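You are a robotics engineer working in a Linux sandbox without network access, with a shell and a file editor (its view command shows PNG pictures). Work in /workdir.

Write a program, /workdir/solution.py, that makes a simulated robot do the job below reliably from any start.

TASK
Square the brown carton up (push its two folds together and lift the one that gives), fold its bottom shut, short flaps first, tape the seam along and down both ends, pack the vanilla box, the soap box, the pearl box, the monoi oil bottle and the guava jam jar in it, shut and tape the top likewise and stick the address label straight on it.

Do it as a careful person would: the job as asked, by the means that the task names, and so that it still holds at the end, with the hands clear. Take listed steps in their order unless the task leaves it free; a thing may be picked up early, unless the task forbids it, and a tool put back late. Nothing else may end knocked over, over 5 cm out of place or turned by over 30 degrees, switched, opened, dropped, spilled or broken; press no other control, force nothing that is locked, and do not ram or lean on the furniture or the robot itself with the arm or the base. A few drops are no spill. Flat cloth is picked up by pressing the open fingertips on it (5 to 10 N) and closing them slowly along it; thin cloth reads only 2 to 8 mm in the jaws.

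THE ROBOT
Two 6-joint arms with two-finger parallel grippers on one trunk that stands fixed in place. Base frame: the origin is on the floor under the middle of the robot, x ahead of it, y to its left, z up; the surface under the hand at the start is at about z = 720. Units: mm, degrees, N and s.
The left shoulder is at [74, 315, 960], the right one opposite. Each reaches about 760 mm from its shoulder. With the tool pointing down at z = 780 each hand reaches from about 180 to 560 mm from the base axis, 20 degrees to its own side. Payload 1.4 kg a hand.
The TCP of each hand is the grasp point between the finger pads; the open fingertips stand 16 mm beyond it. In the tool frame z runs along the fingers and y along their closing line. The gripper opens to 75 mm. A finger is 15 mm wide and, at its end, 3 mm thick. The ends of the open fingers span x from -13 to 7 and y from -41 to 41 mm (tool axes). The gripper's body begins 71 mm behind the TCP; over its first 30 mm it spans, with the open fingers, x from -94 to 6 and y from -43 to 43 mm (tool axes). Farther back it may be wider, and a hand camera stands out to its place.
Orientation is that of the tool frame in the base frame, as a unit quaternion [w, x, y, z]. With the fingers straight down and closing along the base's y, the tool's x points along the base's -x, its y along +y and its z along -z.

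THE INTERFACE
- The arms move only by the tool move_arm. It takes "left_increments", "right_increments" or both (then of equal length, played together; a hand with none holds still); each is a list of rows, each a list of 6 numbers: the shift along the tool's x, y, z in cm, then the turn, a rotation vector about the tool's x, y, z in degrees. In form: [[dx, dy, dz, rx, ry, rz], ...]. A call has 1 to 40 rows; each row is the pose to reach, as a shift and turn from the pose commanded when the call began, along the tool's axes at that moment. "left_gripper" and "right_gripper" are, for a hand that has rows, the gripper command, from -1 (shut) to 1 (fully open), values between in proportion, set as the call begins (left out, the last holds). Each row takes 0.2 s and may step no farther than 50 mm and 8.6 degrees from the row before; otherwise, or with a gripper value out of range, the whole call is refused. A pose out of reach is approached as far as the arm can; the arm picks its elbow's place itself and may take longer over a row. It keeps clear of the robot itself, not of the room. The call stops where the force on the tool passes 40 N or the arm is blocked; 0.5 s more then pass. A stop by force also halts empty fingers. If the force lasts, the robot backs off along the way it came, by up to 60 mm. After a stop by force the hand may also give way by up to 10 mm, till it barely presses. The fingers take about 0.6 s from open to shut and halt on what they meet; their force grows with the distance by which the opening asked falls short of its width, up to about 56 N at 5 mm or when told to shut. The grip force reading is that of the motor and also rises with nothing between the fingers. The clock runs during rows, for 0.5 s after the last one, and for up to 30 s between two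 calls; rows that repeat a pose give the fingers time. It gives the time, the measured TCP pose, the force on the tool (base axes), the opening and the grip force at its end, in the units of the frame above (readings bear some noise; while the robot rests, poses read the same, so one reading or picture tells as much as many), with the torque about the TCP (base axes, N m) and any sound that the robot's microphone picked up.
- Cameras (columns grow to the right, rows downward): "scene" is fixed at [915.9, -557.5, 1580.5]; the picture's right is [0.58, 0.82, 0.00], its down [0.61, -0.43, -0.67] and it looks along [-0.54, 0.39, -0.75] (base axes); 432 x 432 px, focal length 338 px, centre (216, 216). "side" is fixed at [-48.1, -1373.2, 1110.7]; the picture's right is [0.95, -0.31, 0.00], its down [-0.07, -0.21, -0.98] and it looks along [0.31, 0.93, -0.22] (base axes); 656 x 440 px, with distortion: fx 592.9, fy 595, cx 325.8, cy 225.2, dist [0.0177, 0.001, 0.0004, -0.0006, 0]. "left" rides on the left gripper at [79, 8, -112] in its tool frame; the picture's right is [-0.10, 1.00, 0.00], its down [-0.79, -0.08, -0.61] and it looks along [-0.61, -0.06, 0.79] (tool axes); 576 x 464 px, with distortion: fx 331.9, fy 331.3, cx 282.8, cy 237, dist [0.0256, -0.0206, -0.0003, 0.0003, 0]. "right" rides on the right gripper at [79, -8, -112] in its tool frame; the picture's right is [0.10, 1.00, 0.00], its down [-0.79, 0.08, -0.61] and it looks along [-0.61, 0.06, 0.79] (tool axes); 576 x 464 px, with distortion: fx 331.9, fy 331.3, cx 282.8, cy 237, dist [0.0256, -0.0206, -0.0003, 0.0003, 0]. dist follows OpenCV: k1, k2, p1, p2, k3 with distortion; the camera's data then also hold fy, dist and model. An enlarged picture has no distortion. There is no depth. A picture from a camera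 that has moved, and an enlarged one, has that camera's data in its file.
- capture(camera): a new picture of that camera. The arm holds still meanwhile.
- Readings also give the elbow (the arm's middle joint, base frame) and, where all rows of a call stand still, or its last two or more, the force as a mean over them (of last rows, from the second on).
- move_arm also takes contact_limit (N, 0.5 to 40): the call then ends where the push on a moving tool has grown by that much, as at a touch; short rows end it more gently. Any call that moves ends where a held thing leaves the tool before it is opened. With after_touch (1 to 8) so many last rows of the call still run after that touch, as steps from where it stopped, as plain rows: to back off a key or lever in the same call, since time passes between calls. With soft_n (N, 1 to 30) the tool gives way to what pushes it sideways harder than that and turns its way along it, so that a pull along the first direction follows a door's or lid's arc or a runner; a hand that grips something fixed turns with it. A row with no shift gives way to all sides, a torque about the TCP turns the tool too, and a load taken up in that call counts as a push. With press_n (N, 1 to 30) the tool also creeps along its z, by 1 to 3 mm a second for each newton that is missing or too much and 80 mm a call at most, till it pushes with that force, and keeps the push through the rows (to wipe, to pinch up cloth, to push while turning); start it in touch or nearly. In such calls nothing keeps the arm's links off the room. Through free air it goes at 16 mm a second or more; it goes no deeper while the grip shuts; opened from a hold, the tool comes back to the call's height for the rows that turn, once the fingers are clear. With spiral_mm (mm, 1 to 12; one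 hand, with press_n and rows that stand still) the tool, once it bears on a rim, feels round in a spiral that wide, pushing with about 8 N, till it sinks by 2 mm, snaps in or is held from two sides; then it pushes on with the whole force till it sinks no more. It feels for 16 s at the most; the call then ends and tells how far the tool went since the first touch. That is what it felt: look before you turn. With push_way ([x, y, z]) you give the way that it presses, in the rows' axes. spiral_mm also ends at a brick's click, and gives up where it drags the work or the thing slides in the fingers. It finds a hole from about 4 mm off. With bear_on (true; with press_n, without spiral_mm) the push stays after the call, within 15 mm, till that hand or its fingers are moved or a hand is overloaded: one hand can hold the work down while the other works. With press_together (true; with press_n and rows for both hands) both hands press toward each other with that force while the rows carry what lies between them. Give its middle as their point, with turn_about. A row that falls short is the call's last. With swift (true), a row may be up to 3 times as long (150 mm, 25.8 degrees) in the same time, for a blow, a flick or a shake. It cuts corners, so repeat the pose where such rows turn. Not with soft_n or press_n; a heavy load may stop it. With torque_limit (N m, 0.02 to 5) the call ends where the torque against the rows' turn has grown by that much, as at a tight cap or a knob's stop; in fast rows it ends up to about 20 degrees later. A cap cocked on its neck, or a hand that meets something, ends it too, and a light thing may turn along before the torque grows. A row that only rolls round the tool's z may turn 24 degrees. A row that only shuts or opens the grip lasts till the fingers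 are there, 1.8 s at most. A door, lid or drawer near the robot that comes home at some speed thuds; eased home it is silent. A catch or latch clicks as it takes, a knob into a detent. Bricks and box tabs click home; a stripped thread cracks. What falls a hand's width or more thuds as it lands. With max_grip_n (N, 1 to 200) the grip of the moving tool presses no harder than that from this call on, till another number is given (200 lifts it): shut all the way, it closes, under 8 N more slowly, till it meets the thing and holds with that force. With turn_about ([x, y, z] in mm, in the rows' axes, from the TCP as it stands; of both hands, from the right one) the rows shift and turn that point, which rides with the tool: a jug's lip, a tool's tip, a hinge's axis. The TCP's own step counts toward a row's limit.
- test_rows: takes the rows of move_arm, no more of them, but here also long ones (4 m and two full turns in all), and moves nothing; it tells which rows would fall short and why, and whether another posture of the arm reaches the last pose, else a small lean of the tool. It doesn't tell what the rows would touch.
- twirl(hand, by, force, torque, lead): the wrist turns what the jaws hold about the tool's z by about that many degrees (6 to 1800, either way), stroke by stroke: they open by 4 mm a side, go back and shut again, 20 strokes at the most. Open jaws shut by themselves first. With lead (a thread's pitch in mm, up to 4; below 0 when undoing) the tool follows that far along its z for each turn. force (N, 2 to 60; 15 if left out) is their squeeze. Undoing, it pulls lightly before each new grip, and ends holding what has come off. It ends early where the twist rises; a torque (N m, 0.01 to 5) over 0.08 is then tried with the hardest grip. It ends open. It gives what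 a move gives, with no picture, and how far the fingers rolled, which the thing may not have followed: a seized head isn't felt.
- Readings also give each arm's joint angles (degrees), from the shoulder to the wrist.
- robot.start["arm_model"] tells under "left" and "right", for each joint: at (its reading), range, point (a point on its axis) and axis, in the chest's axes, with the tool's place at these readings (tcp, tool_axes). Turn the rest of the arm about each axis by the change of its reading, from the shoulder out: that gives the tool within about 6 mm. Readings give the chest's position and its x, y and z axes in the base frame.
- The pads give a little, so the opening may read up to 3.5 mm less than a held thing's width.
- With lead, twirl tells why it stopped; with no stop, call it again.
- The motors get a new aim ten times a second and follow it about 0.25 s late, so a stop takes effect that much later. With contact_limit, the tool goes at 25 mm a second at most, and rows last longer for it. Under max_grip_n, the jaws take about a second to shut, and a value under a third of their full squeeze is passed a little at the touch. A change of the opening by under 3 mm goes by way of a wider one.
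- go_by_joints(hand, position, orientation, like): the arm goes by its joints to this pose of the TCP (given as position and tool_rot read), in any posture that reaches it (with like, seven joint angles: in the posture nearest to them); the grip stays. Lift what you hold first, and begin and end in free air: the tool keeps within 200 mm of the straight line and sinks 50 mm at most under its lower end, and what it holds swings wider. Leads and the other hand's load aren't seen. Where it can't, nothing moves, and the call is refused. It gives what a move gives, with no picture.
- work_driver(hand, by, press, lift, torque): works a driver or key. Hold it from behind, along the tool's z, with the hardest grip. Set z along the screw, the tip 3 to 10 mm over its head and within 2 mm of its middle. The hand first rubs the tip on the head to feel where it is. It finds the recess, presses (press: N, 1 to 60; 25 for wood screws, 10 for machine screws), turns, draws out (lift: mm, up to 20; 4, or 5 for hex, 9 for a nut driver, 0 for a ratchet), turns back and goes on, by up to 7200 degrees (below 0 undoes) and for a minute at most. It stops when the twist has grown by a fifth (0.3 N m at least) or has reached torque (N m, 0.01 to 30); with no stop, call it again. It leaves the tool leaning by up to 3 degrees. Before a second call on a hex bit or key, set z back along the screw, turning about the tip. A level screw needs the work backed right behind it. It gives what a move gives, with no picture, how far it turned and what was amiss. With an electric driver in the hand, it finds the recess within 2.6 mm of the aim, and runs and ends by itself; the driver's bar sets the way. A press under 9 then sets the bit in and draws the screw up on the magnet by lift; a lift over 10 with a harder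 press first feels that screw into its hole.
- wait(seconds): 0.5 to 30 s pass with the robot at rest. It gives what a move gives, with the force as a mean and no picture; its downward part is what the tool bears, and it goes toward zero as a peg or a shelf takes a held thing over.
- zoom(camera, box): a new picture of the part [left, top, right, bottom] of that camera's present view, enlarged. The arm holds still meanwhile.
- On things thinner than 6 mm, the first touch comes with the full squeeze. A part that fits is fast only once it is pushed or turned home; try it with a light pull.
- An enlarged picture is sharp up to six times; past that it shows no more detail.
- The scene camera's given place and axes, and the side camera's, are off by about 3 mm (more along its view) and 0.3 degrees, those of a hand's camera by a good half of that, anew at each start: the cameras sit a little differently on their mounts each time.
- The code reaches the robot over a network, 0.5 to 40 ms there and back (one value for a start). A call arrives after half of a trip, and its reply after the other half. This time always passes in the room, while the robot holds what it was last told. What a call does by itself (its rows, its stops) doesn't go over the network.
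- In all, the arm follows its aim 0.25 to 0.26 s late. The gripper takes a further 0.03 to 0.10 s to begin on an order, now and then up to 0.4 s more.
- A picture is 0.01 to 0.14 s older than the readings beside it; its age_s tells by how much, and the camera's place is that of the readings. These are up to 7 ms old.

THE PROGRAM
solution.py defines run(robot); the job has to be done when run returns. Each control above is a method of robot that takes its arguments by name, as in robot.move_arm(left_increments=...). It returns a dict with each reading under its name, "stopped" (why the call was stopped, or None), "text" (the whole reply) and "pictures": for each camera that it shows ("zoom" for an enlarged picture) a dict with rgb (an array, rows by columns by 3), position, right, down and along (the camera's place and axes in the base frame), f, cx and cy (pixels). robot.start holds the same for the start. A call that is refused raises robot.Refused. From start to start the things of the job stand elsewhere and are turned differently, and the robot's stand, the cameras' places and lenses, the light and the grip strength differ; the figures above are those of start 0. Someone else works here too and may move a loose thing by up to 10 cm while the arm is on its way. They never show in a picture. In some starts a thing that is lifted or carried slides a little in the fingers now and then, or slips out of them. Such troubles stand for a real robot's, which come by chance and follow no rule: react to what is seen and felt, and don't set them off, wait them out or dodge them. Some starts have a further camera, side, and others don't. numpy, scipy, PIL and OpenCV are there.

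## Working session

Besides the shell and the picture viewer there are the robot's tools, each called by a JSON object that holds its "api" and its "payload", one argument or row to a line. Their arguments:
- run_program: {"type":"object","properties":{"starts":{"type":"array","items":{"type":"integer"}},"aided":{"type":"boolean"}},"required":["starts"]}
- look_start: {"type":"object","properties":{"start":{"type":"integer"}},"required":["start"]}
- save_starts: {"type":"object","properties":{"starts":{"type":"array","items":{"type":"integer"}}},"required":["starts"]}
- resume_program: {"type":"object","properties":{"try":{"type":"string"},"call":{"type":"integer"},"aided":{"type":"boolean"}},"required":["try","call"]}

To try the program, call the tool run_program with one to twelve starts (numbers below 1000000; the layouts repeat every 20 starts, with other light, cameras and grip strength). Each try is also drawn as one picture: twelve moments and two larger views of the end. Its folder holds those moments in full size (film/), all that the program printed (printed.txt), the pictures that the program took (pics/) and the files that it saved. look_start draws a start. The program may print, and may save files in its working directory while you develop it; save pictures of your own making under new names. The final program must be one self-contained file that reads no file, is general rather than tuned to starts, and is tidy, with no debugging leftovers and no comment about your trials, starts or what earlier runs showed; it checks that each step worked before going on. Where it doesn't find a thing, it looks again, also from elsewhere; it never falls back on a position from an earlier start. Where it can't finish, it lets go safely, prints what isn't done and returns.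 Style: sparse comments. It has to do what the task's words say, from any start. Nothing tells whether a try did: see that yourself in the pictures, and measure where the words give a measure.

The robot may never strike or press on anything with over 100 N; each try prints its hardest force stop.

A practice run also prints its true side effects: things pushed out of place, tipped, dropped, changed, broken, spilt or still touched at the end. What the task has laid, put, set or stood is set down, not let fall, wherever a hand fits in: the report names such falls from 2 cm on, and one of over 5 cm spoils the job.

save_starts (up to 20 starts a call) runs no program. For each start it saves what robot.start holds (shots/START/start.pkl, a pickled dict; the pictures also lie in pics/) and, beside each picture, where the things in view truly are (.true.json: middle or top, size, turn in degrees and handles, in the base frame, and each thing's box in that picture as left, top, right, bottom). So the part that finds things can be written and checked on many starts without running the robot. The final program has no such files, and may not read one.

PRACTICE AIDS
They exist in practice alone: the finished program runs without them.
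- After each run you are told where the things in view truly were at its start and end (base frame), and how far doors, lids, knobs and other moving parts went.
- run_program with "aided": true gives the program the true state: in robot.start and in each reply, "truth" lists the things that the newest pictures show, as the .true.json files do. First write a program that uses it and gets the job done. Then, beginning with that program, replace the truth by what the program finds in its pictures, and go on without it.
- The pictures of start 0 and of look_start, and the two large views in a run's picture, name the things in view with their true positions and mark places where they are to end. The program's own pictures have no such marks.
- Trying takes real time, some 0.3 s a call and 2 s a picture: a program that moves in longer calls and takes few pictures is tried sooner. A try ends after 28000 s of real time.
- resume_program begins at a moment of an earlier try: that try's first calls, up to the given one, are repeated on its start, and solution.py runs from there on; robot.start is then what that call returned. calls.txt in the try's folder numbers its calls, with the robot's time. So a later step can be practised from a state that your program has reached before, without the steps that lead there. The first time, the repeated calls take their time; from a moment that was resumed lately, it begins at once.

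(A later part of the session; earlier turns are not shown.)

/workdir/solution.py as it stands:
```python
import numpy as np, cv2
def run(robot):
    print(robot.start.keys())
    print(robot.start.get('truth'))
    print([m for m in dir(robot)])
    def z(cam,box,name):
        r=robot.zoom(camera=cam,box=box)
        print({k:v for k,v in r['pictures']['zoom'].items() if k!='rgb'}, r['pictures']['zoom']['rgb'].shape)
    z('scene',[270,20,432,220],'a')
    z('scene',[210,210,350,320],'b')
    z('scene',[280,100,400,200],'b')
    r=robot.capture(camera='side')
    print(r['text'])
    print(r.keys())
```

View /workdir/view/a.png

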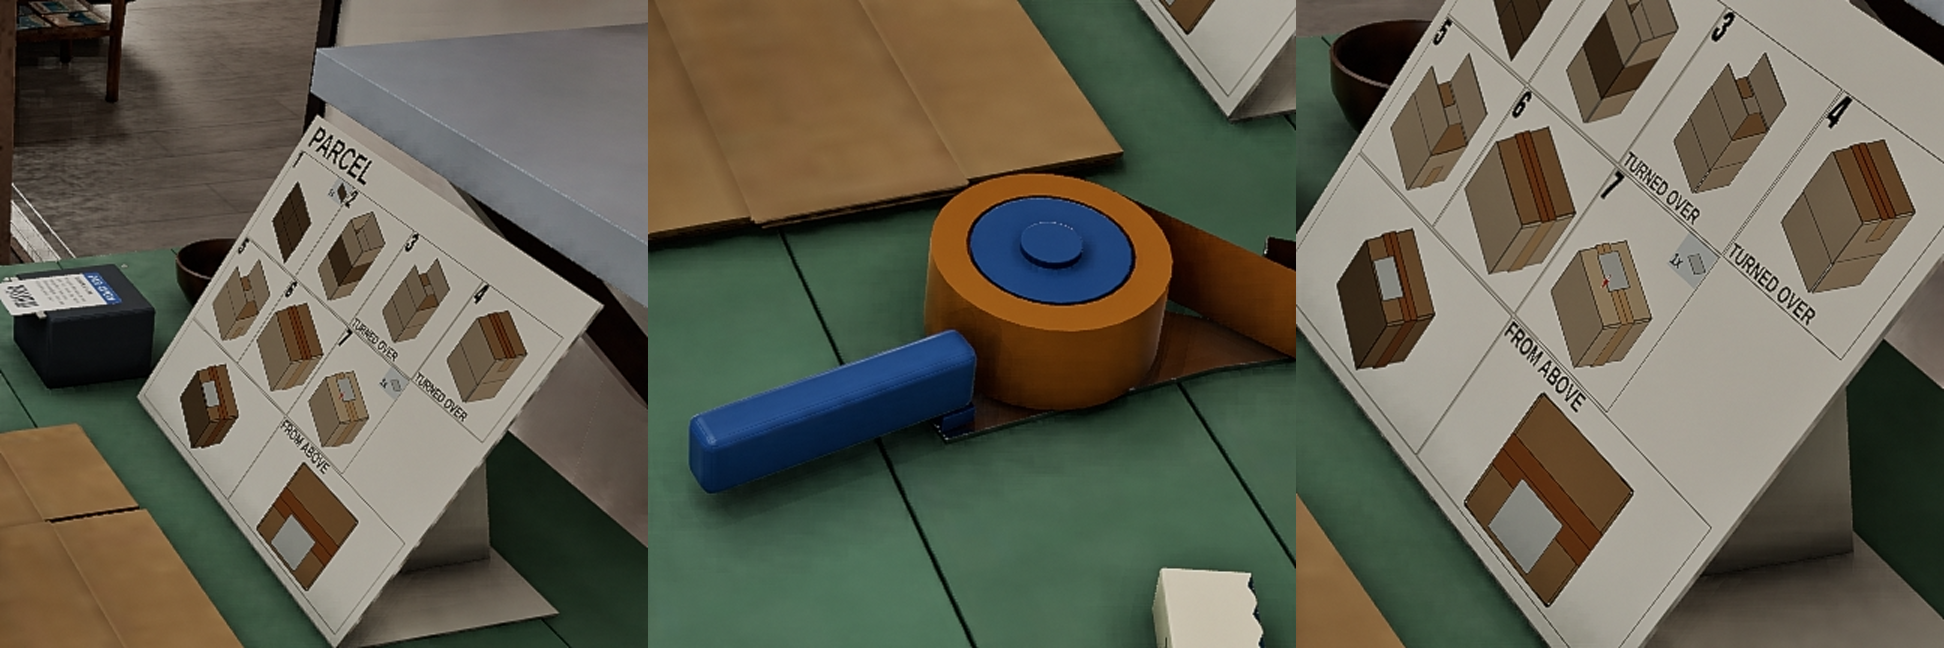

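View /workdir/runs/002_start10/film.png

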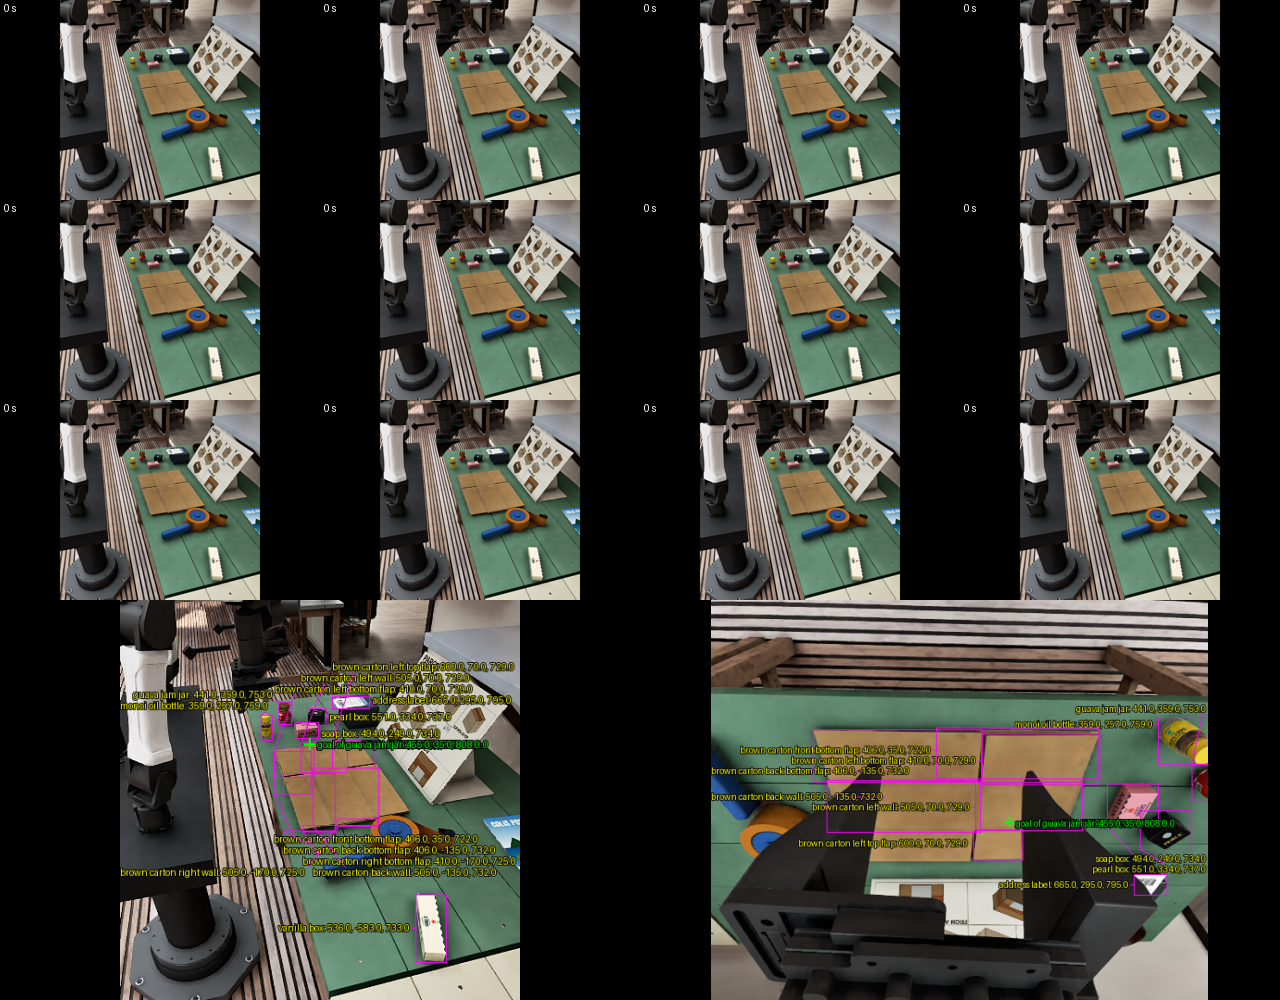

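```bash
cd /workdir; cat > tools/kin0.py <<'E'
import pickle,numpy as np
from scipy.spatial.transform import Rotation as Rot
np.set_printoptions(precision=2,suppress=True)
def fk(m,q):
    R=np.eye(3);t=np.zeros(3);pts=[];axs=[]
    for j in range(7):
        p=R@np.array(m['point'][j])+t; a=R@np.array(m['axis'][j])
        pts.append(p);axs.append(a)
        if j==2: continue
        Q=Rot.from_rotvec(a/np.linalg.norm(a)*np.radians(q[j]-m['at'][j])).as_matrix()
        R=Q@R;t=Q@(t-p)+p
    return R@np.array(m['tcp'])+t,R@np.array(m['tool_axes']).T,pts,axs
for s in [0,5,13]:
  st=pickle.load(open(f'shots/{s}/start.pkl','rb'))
  for side in ['left','right']:
    m=st['arm_model'][side]
    p,R,pts,axs=fk(m,[0,0,0,90,0,90,0])
    print(s,side,p,R.round(3).tolist())
    if s==0:
      for a,b in zip(pts,axs): print('   ',a,b)
E
python3 tools/kin0.py
```

```text
0 left [565.31 299.98 279.94] [[-0.0, 0.0, 1.0], [-0.0, 1.0, -0.0], [-1.0, -0.0, -0.0]]
    [ 60.  300.  -40.9] [ 0.  0. -1.]
    [ 80.03 300.02   0.  ] [0. 1. 0.]
    [ 80.03 300.02   0.  ] [0. 0. 0.]
    [ 79.99 299.95 263.96] [ 0.  1. -0.]
    [325.02 300.02 323.94] [ 0.  1. -0.]
    [398.98 300.   363.39] [ 0. -0.  1.]
    [434.23 299.99 323.88] [-1.  0.  0.]
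0 right [ 565.32 -299.97  280.09] [[0.0, 0.0, 1.0], [-0.0, 1.0, -0.0], [-1.0, -0.0, 0.0]]
    [  60.  -300.   -40.9] [0. 0. 1.]
    [  80.01 -299.95    0.  ] [-0.  1.  0.]
    [  80.01 -299.95    0.  ] [0. 0. 0.]
    [  79.97 -299.94  264.02] [-0.  1.  0.]
    [ 324.97 -299.96  324.05] [-0.  1.  0.]
    [ 399.02 -299.92  363.55] [ 0.  0. -1.]
    [ 434.28 -300.03  324.03] [ 1. -0.  0.]
5 left [565.29 300.06 280.01] [[0.0, -0.0, 1.0], [-0.0, 1.0, 0.0], [-1.0, -0.0, 0.0]]
5 right [ 565.26 -300.04  279.9 ] [[-0.0, -0.0, 1.0], [-0.0, 1.0, 0.0], [-1.0, -0.0, -0.0]]
13 left [565.32 300.02 280.01] [[0.0, -0.0, 1.0], [-0.0, 1.0, 0.0], [-1.0, -0.0, 0.0]]
13 right [ 565.28 -299.97  279.96] [[-0.0, -0.0, 1.0], [-0.0, 1.0, 0.0], [-1.0, -0.0, -0.0]]
```

```bash
cd /workdir; mkdir -p src; cat > src/core.py <<'E'
import numpy as np
import cv2
from scipy.spatial.transform import Rotation

X, Y, Z = np.eye(3)
SIGN = {"left": 1.0, "right": -1.0}
LIMITS = np.array([[-148, 173], [-88, 118], [2, 175], [-88, 88], [2, 178], [-118, 118]], float)
WRIST = np.array([44.0, 0.0, 166.3])


def vec(*a):
    return np.array(a, float)


def unit(v):
    return np.asarray(v, float) / (np.linalg.norm(v) + 1e-12)


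def rot(axis, degrees):
    return Rotation.from_rotvec(unit(axis) * np.radians(degrees)).as_matrix()


def rotvec(R):
    return np.degrees(Rotation.from_matrix(R).as_rotvec())


def from_rotvec(v):
    return Rotation.from_rotvec(np.radians(v)).as_matrix()


def tool(z, y):
    """Tool axes with the fingers along z, closing along y."""
    z = unit(z)
    y = unit(y - np.dot(y, z) * z)
    return np.column_stack([np.cross(y, z), y, z])


def down(yaw=0.0, pitch=0.0):
    """Fingers down, then pitched forward and turned about the vertical."""
    return rot(Z, yaw) @ rot(Y, -pitch) @ tool(-Z, Y)


def joints(side, p, R):
    """Joint angles for a TCP pose, and their least distance from a limit (negative: out of reach)."""
    s = SIGN[side]
    w = p - R @ WRIST - vec(60, 300 * s, 960)
    yaw = np.arctan2(w[1], w[0])
    Ra = rot(Z, -np.degrees(yaw)) @ R
    swing = np.arcsin(np.clip(Ra[1, 2], -1, 1))
    pitch = np.arctan2(-Ra[2, 2], Ra[0, 2])
    if pitch < -np.pi / 2:
        pitch += 2 * np.pi
    Rw = rot(Z, -np.degrees(swing)) @ rot(Y, -np.degrees(pitch)) @ Ra
    roll = np.arctan2(Rw[2, 1], Rw[1, 1])
    r = np.hypot(w[0], w[1]) - 20 - 74 * np.cos(pitch)
    h = w[2] + 74 * np.sin(pitch)
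    a, b, d = 264.0, np.hypot(245, 60), np.hypot(r, h)
    over = d - (a + b - 4)
    d = np.clip(d, 20, a + b - 1e-6)
    shoulder = np.arctan2(r, h) - np.arccos(np.clip((a * a + d * d - b * b) / (2 * a * d), -1, 1))
    elbow = np.pi - np.arccos(np.clip((a * a + b * b - d * d) / (2 * a * b), -1, 1)) + np.arctan2(60, 245)
    q = np.degrees([-s * yaw, shoulder, elbow, pitch - shoulder - elbow + np.pi / 2, np.pi / 2 + s * swing, -s * roll])
    return q, min((q - LIMITS[:, 0]).min(), (LIMITS[:, 1] - q).min(), -over / 2)


def pose_of(reply, side):
    w, x, y, z = reply[side + "_tool_rot"]
    return np.array(reply[side + "_position"], float), Rotation.from_quat([x, y, z, w]).as_matrix()
E
cat > tools/t1.py <<'E'
exec(open('src/core.py').read())
import pickle
np.set_printoptions(precision=1,suppress=True)
for s in [0,5,13]:
  st=pickle.load(open(f'shots/{s}/start.pkl','rb'))
  for side in SIGN:
    print(joints(side,*pose_of(st,side)),st[side+'_joint angles'])
E
python3 tools/t1.py
cat > src/exp.py <<'E'
np.set_printoptions(precision=1,suppress=True,linewidth=200)
def run(robot):
    cmd={s:pose_of(robot.start,s) for s in SIGN}
    def go(side,p,R,**kw):
        p0,R0=cmd[side]
        dp=R0.T@(p-p0); dr=rotvec(R0.T@R)
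        n=int(max(1,np.ceil(np.linalg.norm(dp)/30),np.ceil(np.linalg.norm(dr)/8)))
        rows=[[*(dp*k/n/10),*(dr*k/n)] for k in range(1,n+1)]
        r=robot.move_arm(**{side+'_increments':rows},**kw)
        cmd[side]=(p,R)
        pm,Rm=pose_of(r,side)
        print('go',p,joints(side,p,R),'err',pm-p,rotvec(Rm@R.T),r[side+'_wrist_force'],r['stopped'],list(r.get('pictures',{})))
        return r
    r=go('right',vec(400,-330,900),down(0,0))
    print(r['text']); print(r.keys())
    r=go('right',vec(450,-330,900),down(0,-15))
    robot.zoom(camera='right',box=[100,0,450,300])
    r=go('right',vec(480,-330,850),down(0,0))
    robot.zoom(camera='right',box=[150,50,400,280])
    r=go('right',vec(480,-420,800),down(90,0))
    r=go('right',vec(470,-420,790),down(70,20))
    robot.zoom(camera='right',box=[150,50,400,280])
    r=go('right',vec(400,-200,900),down(30,0))
    r=go('right',vec(450,-80,950),down(10,80))
    robot.zoom(camera='right',box=[100,0,450,300])
    r=go('right',vec(400,-80,1050),down(10,80))
    robot.zoom(camera='right',box=[100,0,450,300])
E
cat src/core.py src/exp.py > solution.py
```

```text
(array([-47.2,   4. ,  93.8,  82. ,  91. , -47. ]), np.float64(5.9665494772665255)) [-47.2, 4.1, 0.0, 93.8, 82.1, 91.1, -46.9]
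(array([44.3, 16.9, 86.8, 75.5, 90.6, 44. ]), np.float64(12.47928101830044)) [44.3, 16.9, 0.0, 86.8, 75.5, 90.7, 44.0]
(array([ 5.4, 10.8, 83.2, 85.2, 90.1,  5.3]), np.float64(2.840063967174544)) [5.4, 10.8, 0.0, 83.3, 85.1, 90.1, 5.3]
(array([46.3, 21.1, 81. , 77.2, 89.4, 46. ]), np.float64(10.820615858994671)) [46.3, 21.2, 0.0, 81.0, 77.2, 89.4, 46.1]
(array([-21.5,   1.7,  96.2,  81.5,  90.4, -21.6]), np.float64(6.539101461221861)) [-21.4, 1.7, 0.0, 96.2, 81.5, 90.4, -21.5]
(array([ -8.6,   7.4, 100. ,  73.3,  90.9,  -8.2]), np.float64(14.736845777905714)) [-8.6, 7.4, 0.0, 100.0, 73.3, 90.9, -8.2]
```

{"api": "run_program", "payload": {
  "starts": [0],
  "aided": true
}}

```text
start 0: the program ran to its end; ended at 16 s after 13 calls; force stops 0; side effects: none; picture: runs/003_start0/film.png
truly, at the start (base frame, mm): brown carton middle [405.0, 35.0, 722.0], turned -90.0 degrees; vanilla box middle [488.0, -574.0, 733.0], turned 179.0 degrees; brown carton inside top [355.0, 35.0, 808.0], turned -90.0 degrees; soap box middle [349.0, 301.0, 734.0], turned -39.0 degrees; pearl box middle [313.0, 402.0, 737.0], turned 36.0 degrees; monoi oil bottle middle [242.0, 315.0, 759.0], turned 64.0 degrees; guava jam jar middle [444.0, 419.0, 753.0], turned -56.0 degrees; address label middle [565.0, 295.0, 795.0], turned -90.0 degrees; brown carton back bottom flap middle [306.0, -135.0, 732.0], turned to 0.0 degrees (shut 90.0, open 0.0); brown carton front bottom flap middle [306.0, 35.0, 722.0], turned to 0.0 degrees (shut 90.0, open 0.0); brown carton right bottom flap middle [310.0, -170.0, 725.0], turned to -0.0 degrees (shut 90.0, open 0.0); brown carton left bottom flap middle [310.0, 70.0, 729.0], turned to 0.0 degrees (shut 90.0, open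 0.0); brown carton back wall middle [405.0, -135.0, 732.0], turned to 178.0 degrees (shut 90.0, open 0.0); brown carton right wall middle [405.0, -170.0, 725.0], turned to 2.0 degrees (shut 90.0, open 0.0); brown carton left wall middle [405.0, 70.0, 729.0], turned to 2.0 degrees (shut 90.0, open 0.0); brown carton back top flap middle [504.0, -135.0, 732.0], turned to 0.0 degrees (shut 90.0, open 0.0)
truly, at the end (base frame, mm): brown carton middle [405.0, 35.0, 722.0], turned -90.0 degrees; vanilla box middle [488.0, -574.0, 733.0], turned 179.0 degrees; brown carton inside top [355.0, 35.0, 808.0], turned -90.0 degrees; soap box middle [349.0, 301.0, 734.0], turned -39.0 degrees; pearl box middle [313.0, 402.0, 737.0], turned 36.0 degrees; monoi oil bottle middle [242.0, 315.0, 759.0], turned 64.0 degrees; guava jam jar middle [444.0, 419.0, 753.0], turned -56.0 degrees; address label middle [565.0, 295.0, 795.0], turned -90.0 degrees; brown carton back wall middle [405.0, -135.0, 732.0], turned to 178.0 degrees (shut 90.0, open 0.0); brown carton back bottom flap middle [306.0, -135.0, 732.0], turned to 0.0 degrees (shut 90.0, open 0.0); brown carton right wall middle [405.0, -170.0, 725.0], turned to 2.0 degrees (shut 90.0, open 0.0); brown carton back top flap middle [504.0, -135.0, 732.0], turned to 0.0 degrees (shut 90.0, open 0.0); brown carton right bottom flap middle [310.0, -170.0, 725.0], turned to -0.0 degrees (shut 90.0, open 0.0); brown carton left wall middle [405.0, 70.0, 729.0], turned to 2.0 degrees (shut 90.0, open 0.0); brown carton front bottom flap middle [306.0, 35.0, 722.0], turned to 0.0 degrees (shut 90.0, open 0.0); brown carton left bottom flap middle [310.0, 70.0, 729.0], turned to 0.0 degrees (shut 90.0, open 0.0)
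truly, parts that move: brown carton back bottom flap turns from 90 (shut) to 0 (open) degrees: 0 at the start, 0 to 0 on the way, 0 at the end; brown carton front bottom flap turns from 90 (shut) to 0 (open) degrees: 0 at the start, 0 to 0 on the way, 0 at the end; brown carton right bottom flap turns from 90 (shut) to 0 (open) degrees: -0 at the start, -0 to -0 on the way, -0 at the end; brown carton left bottom flap turns from 90 (shut) to 0 (open) degrees: 0 at the start, 0 to 0 on the way, 0 at the end; brown carton back wall turns from 90 (shut) to 0 (open) degrees: 178 at the start, 178 to 178 on the way, 178 at the end; brown carton right wall turns from 90 (shut) to 0 (open) degrees: 2 at the start, 2 to 2 on the way, 2 at the end; brown carton left wall turns from 90 (shut) to 0 (open) degrees: 2 at the start, 2 to 2 on the way, 2 at the end; brown carton back top flap turns from 90 (shut) to 0 (open) degrees: 0 at the start, 0 to 0 on the way, 0 at the end
p.float64(24.43015433552938)) err [-4.3 -2.2  2.2] [-1.   0.3 -0.3] [-2.1, 0.6, 0.1] None []
clock: 2.9
left_position: [210.8, 514.6, 1009.6]
left_tool_rot: [-0.006, -0.002, 1.0, 0.007]
left_wrist_force: [0.5, 0.4, -0.2]
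left_moment: [-0.02, -0.03, 0.02]
left_gripper_width: 75.2
left_finger_force: 0.0
left_joint angles: [-47.2, 4.1, 0.0, 93.8, 82.1, 91.1, -46.9]
left_elbow: [83.7, 328.9, 1225.0]
right_position: [395.7, -332.2, 902.2]
right_tool_rot: [-0.003, 0.003, 1.0, -0.009]
right_wrist_force: [-2.1, 0.6, 0.1]
right_moment: [-0.03, -0.01, -0.04]
right_gripper_width: 74.8
right_finger_force: 0.1
right_joint angles: [-4.4, 26.0, 0.0, 90.3, 63.8, 91.0, -4.2]
right_elbow: [193.9, -312.2, 1198.5]
right joints allow a turn about the tool's z of: [130.0, -110.0]
chest position: [-0.0, -0.1, 959.9]
chest axes: [[1.0, 0.0, 0.0], [0.0, 1.0, 0.0], [0.0, 0.0, 1.0]]
dict_keys(['stopped', 'text', 'clock', 'left_position', 'left_tool_rot', 'left_wrist_force', 'left_moment', 'left_gripper_width', 'left_finger_force', 'left_joint angles', 'left_elbow', 'right_position', 'right_tool_rot', 'right_wrist_force', 'right_moment', 'right_gripper_width', 'right_finger_force', 'right_joint angles', 'right_elbow', "right joints allow a turn about the tool's z of", 'chest position', 'chest axes', 'truth', 'pictures'])
go [ 450. -330.  900.] (array([-3.6, 58.2, 40.7, 96.1, 90.9, -3.5]), np.float64(-8.09351223917055)) err [-8.6 -2.   2.4] [-0.2 -3.6  0.1] [-4.5, 0.6, -1.1] None []
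go [ 480. -330.  850.] (array([-3.7, 48.2, 65.9, 65.8, 90. , -3.7]), np.float64(22.171385064209957)) err [-7.  -2.4 -4.8] [-0.6 -1.6  0.1] [5.1, -0.9, 0.0] None []
go [ 480. -420.  800.] (array([ -10.3,   43.2,   86.9,   49.9,   90. , -100.3]), np.float64(17.743180158393898)) err [-7.1  2.2 -5.6] [-0.2 -1.6  0. ] [3.9, -0.4, -0.1] None []
go [ 470. -420.  790.] (array([-18.4,  43.5,  87.6,  48.2,  70. , -88.3]), np.float64(29.70628033984697)) err [-7.5 -2.6 -1.3] [-1.1 -1.5  0.5] [1.0, -2.5, 2.0] None []
go [ 400. -200.  900.] (array([ 17.9,  29.5,  85.6,  64.9,  90. , -12.1]), np.float64(23.07672984652848)) err [-7.7  1.2 -1.7] [ 0.7 -3.   0.3] [-1.3, -0.6, -0.3] None []
go [450. -80. 950.] (array([ 39.2,   8.7, 141.9, -49.2, 118.7,   5.6]), np.float64(33.08467292670474)) err [-9.2  0.1  3.7] [ 0.5 -2.5  0.2] [-0.3, -0.9, 0.9] None []
go [ 400.  -80. 1050.] (array([ 46. , -14. , 135.8, -19.5, 125.4,   7.2]), np.float64(39.158654034693456)) err [-15.4  -2.2  -9.2] [-0.7 -2.   0.3] [0.0, 0.2, -1.3] None []
```

```bash
cd /workdir; cat > tools/m.py <<'E'
#!/usr/bin/env python3
"""montage: m.py RUN(or 'last') pattern cols width [slice]"""
import sys,glob,cv2,numpy as np,os
run=sys.argv[1]
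run=sorted(glob.glob('/workdir/runs/*'))[-1] if run=='last' else sorted(glob.glob(f'/workdir/runs/{run}*'))[-1]
fs=[]
for pat in sys.argv[2].split(','): fs+=sorted(glob.glob(f'{run}/{pat}'))
fs=[f for f in fs if f.endswith(('.png','.jpg'))]
cols=int(sys.argv[3]);w=int(sys.argv[4])
if len(sys.argv)>5: fs=eval('fs['+sys.argv[5]+']') if ':' in sys.argv[5] else [fs[i] for i in eval('['+sys.argv[5]+']')]
ims=[]
for f in fs:
    im=cv2.imread(f);h=int(im.shape[0]*w/im.shape[1])
    im=cv2.resize(im,(w,h),interpolation=cv2.INTER_AREA if w<im.shape[1] else cv2.INTER_CUBIC)
    cv2.putText(im,os.path.basename(f)[:-4],(3,14),0,0.45,(0,255,255),1);ims.append(im)
rows=[]
for i in range(0,len(ims),cols):
    r=ims[i:i+cols];h=max(a.shape[0] for a in r)
    r=[np.pad(a,((0,h-a.shape[0]),(0,0),(0,0))) for a in r]+[np.zeros((h,w,3),np.uint8)]*(cols-len(r))
    rows.append(np.hstack(r))
cv2.imwrite('/workdir/view/a.png',np.vstack(rows));print(run,len(fs),np.vstack(rows).shape)
E
chmod +x tools/m.py; ls runs/003*/pics | grep png; tools/m.py last 'pics/*zoom*' 3 600
```

```text
000_left.png
000_right.png
000_scene.png
000_side.png
003_zoom.png
005_zoom.png
009_zoom.png
013_zoom.png
015_zoom.png
/workdir/runs/003_start0 5 (960, 1800, 3)
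```

View /workdir/view/a.png

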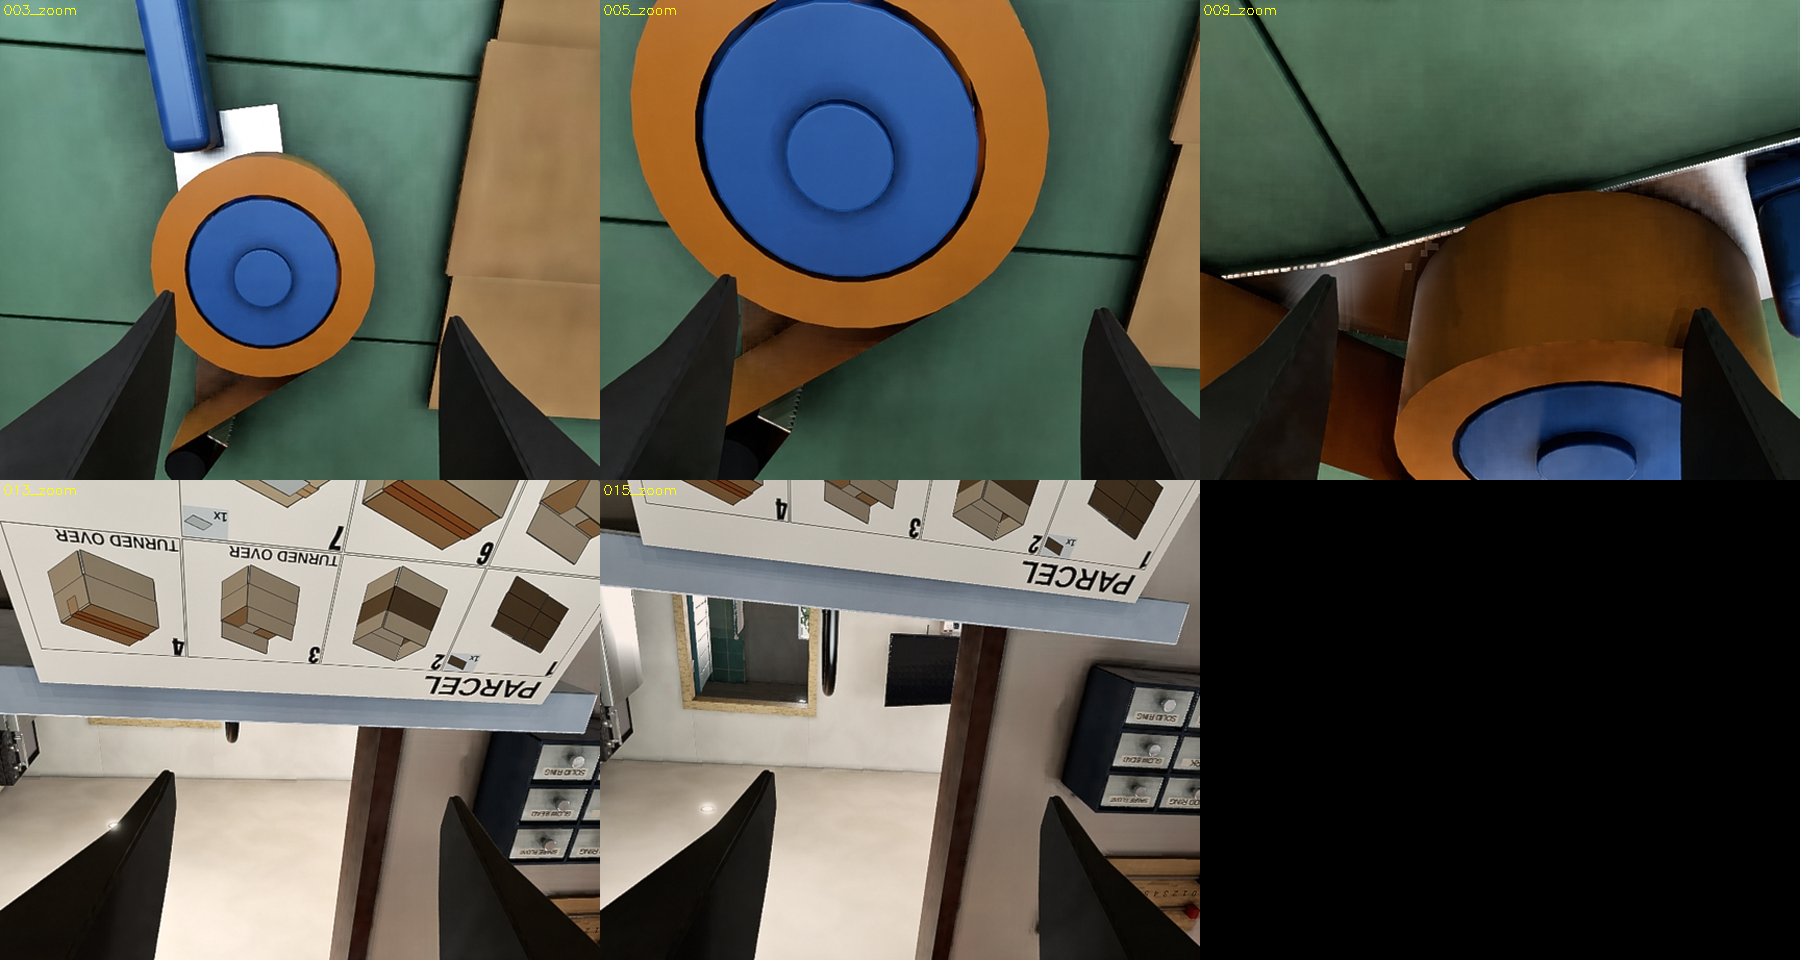

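```bash
cd /workdir; cat > tools/common.py <<'E'
exec(open('/workdir/src/core.py').read())
import pickle,json,glob,sys,os
np.set_printoptions(precision=1,suppress=True,linewidth=200)
def start(s): return pickle.load(open(f'/workdir/shots/{s}/start.pkl','rb'))
def truth(s):
    T={}
    for c in ['scene','left','right','side']:
        f=f'/workdir/shots/{s}/pics/000_{c}.true.json'
        if os.path.exists(f):
            for t in json.load(open(f))['things']: T.setdefault(t['name'],t)
    return T
def loadpic(f):
    d=json.load(open(f[:-4]+'.json')); d={k:(np.array(v) if isinstance(v,list) else v) for k,v in d.items()}
    d['rgb']=cv2.imread(f)[:,:,::-1].copy(); return d
def proj(c,P):
    P=np.atleast_2d(P)-c['position']
    x=P@c['right']/(P@c['along']);y=P@c['down']/(P@c['along'])
    if 'dist' in c:
        k1,k2,p1,p2,k3=c['dist'];r=x*x+y*y;g=1+k1*r+k2*r*r+k3*r**3
        x,y=x*g+2*p1*x*y+p2*(r+2*x*x),y*g+p1*(r+2*y*y)+2*p2*x*y
    return np.stack([c['cx']+c['f']*x,c['cy']+c.get('fy',c['f'])*y],-1)
E
cat > tools/t2.py <<'E'
exec(open('tools/common.py').read())
ims=[]
for s in [0,1,2,3,4,5,6,8,9]:
    st=start(s);T=truth(s);t=T['brown carton'];R=rot(Z,t['yaw']+90);c=np.array(t['centre']);c[2]=733
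    P=np.array([c+R@vec(a,b,0) for a,b in [(-141,-290),(-141,120),(141,120),(141,-290)]])
    cam=st['pictures']['right'];im=cam['rgb'][:,:,::-1].copy()
    cv2.polylines(im,[np.int32(proj(cam,P)*16)],True,(255,0,255),1,cv2.LINE_AA,4)
    ims.append(im[:340])
cv2.imwrite('view/a.png',np.vstack([np.hstack(ims[i*3:i*3+3]) for i in range(3)]))
E
python3 tools/t2.py
```

```text
(no output)
```

View /workdir/view/a.png

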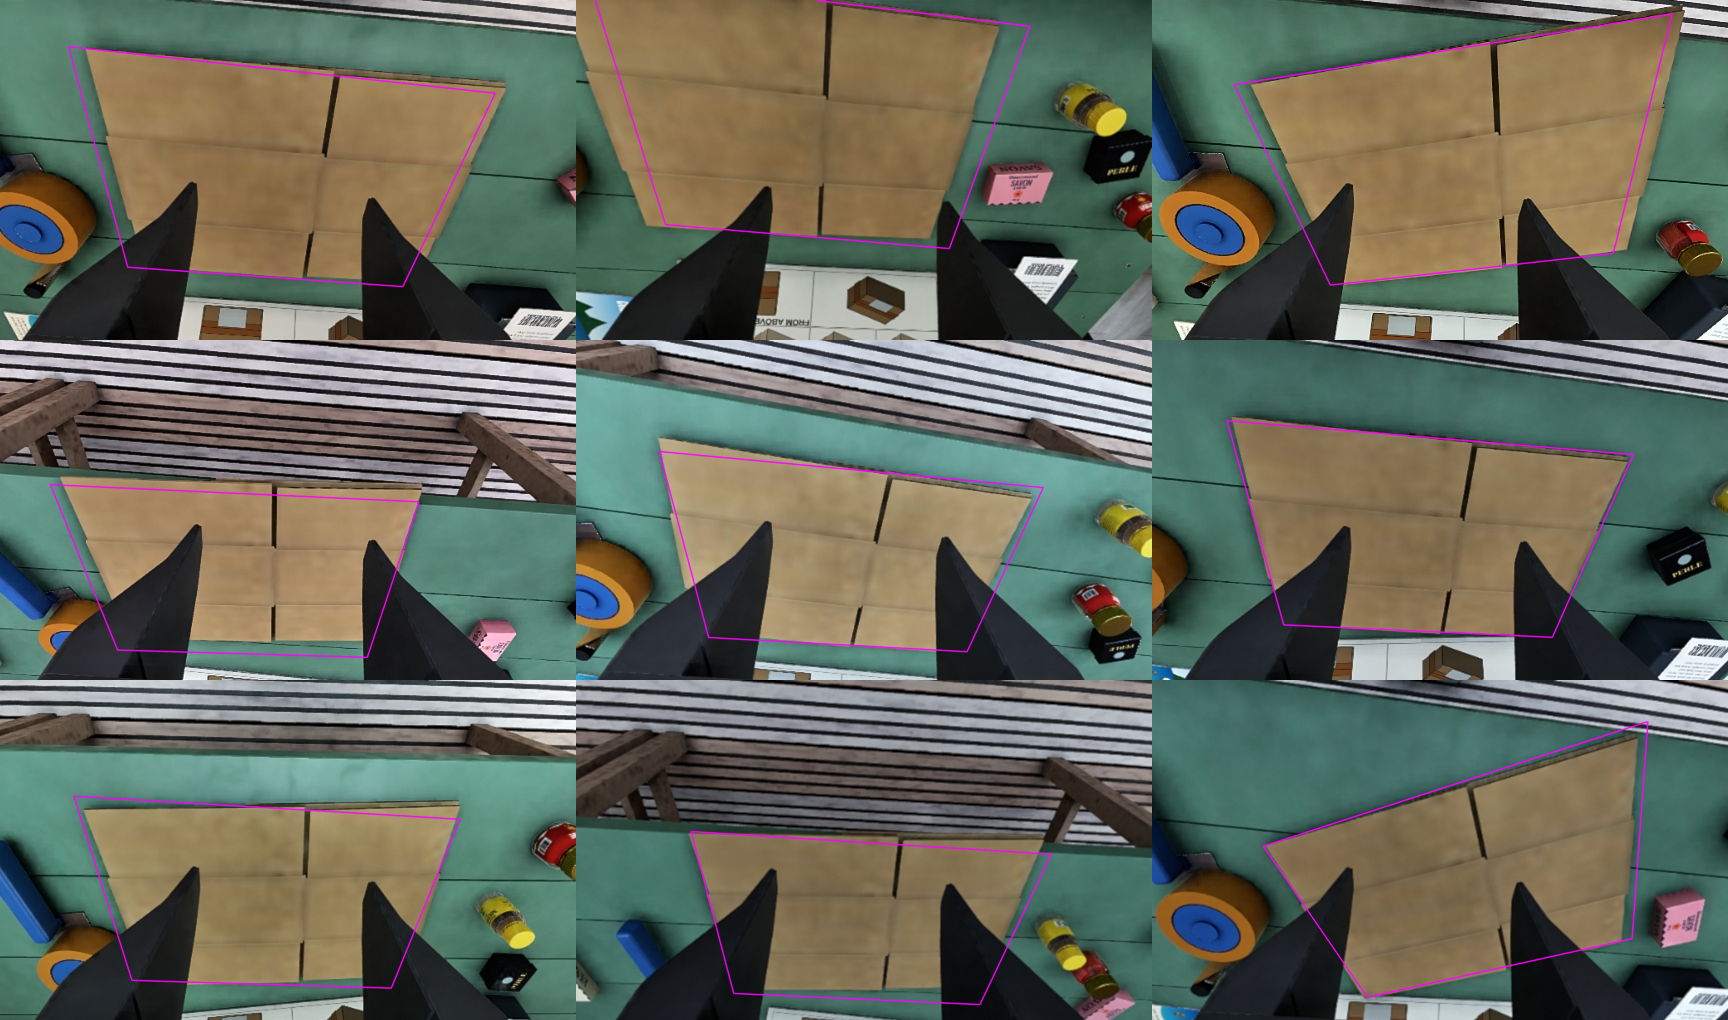

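```bash
cd /workdir; cat >> src/core.py <<'E'


def forward(side, q):
    """TCP pose at these joint angles, and the points along the arm."""
    s = SIGN[side]
    R = rot(Z, -s * q[0])
    pts = [vec(60, 300 * s, 960) + R @ vec(20, 0, 0)]
    R = R @ rot(Y, q[1])
    pts.append(pts[-1] + R @ vec(0, 0, 264))
    R = R @ rot(Y, q[2] - 90)
    pts.append(pts[-1] + R @ vec(245, 0, 60))
    R = R @ rot(Y, q[3])
    pts.append(pts[-1] + R @ vec(74, 0, 0))
    R = R @ rot(Z, s * (q[4] - 90)) @ rot(X, -s * q[5]) @ tool(X, Y)
    return pts[-1] + R @ WRIST, R, pts
E
cat > src/exp.py <<'E'
import time,pickle
np.set_printoptions(precision=1,suppress=True,linewidth=200)
def run(robot):
    cmd={s:pose_of(robot.start,s) for s in SIGN}
    def go(side,p,R,**kw):
        p0,R0=cmd[side]
        q0=joints(side,p0,R0)[0];q1=joints(side,p,R)[0]
        n=1
        while True:
            ps=[forward(side,q0+(q1-q0)*k/n)[:2] for k in range(n+1)]
            if all(np.linalg.norm(a[0]-b[0])<40 and np.linalg.norm(rotvec(a[1].T@b[1]))<8 for a,b in zip(ps,ps[1:])): break
            n+=1
        rows=[[*(R0.T@(a-p0)/10),*rotvec(R0.T@b)] for a,b in ps[1:]]
        r=robot.move_arm(**{side+'_increments':rows},**kw)
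        cmd[side]=(p,R)
        pm,Rm=pose_of(r,side)
        qm=np.delete(r[side+'_joint angles'],2)
        print(side,p,q1,'err',pm-p,qm-q1,r[side+'_wrist_force'],r['stopped'])
        return r,q1,q1-q0
    T={t['name']:t for t in robot.start['truth']}
    t=T['brown carton'];c=np.array(t['centre'])+rot(Z,t['yaw']+90)@vec(0,-85,0)
    rng=np.random.default_rng(1)
    data=[]
    t0=time.time()
    for side in ['right','left']:
        s=SIGN[side]
        qprev=joints(side,*cmd[side])[0]
        k=0
        while k<26:
            q=rng.uniform(LIMITS[:,0]+8,LIMITS[:,1]-8)
            p,R,pts=forward(side,q)
            if not(880<p[2]<1150 and 200<p[0]<c[0]+80 and -150<s*p[1]<450): continue
            cp=p+R@vec(79,8*s,-112);al=R@unit(vec(-0.3,0,0.95))
            d=c-cp
            if np.linalg.norm(d)<330 or al@unit(d)<np.cos(np.radians(14)) or unit(d)[2]>-0.6 or cp[0]<130: continue
            if min(forward(side,qprev+(q-qprev)*u)[0][2] for u in np.linspace(0,1,8))<840: continue
            if max(forward(side,qprev+(q-qprev)*u)[0][0] for u in np.linspace(0,1,8))>c[0]+130: continue
            r,q1,dq=go(side,p,R);qprev=q;k+=1
            pic=robot.capture(camera=side)['pictures'][side]
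            data.append((side,r[side+'_joint angles'],pose_of(r,side),dq,pic))
        go(side,vec(200,520*s,1000),down(30*s,10))
    print(time.time()-t0)
    pickle.dump((t,data),open('cal.pkl','wb'))
E
cat src/core.py src/exp.py > solution.py
```

```text
(no output)
```

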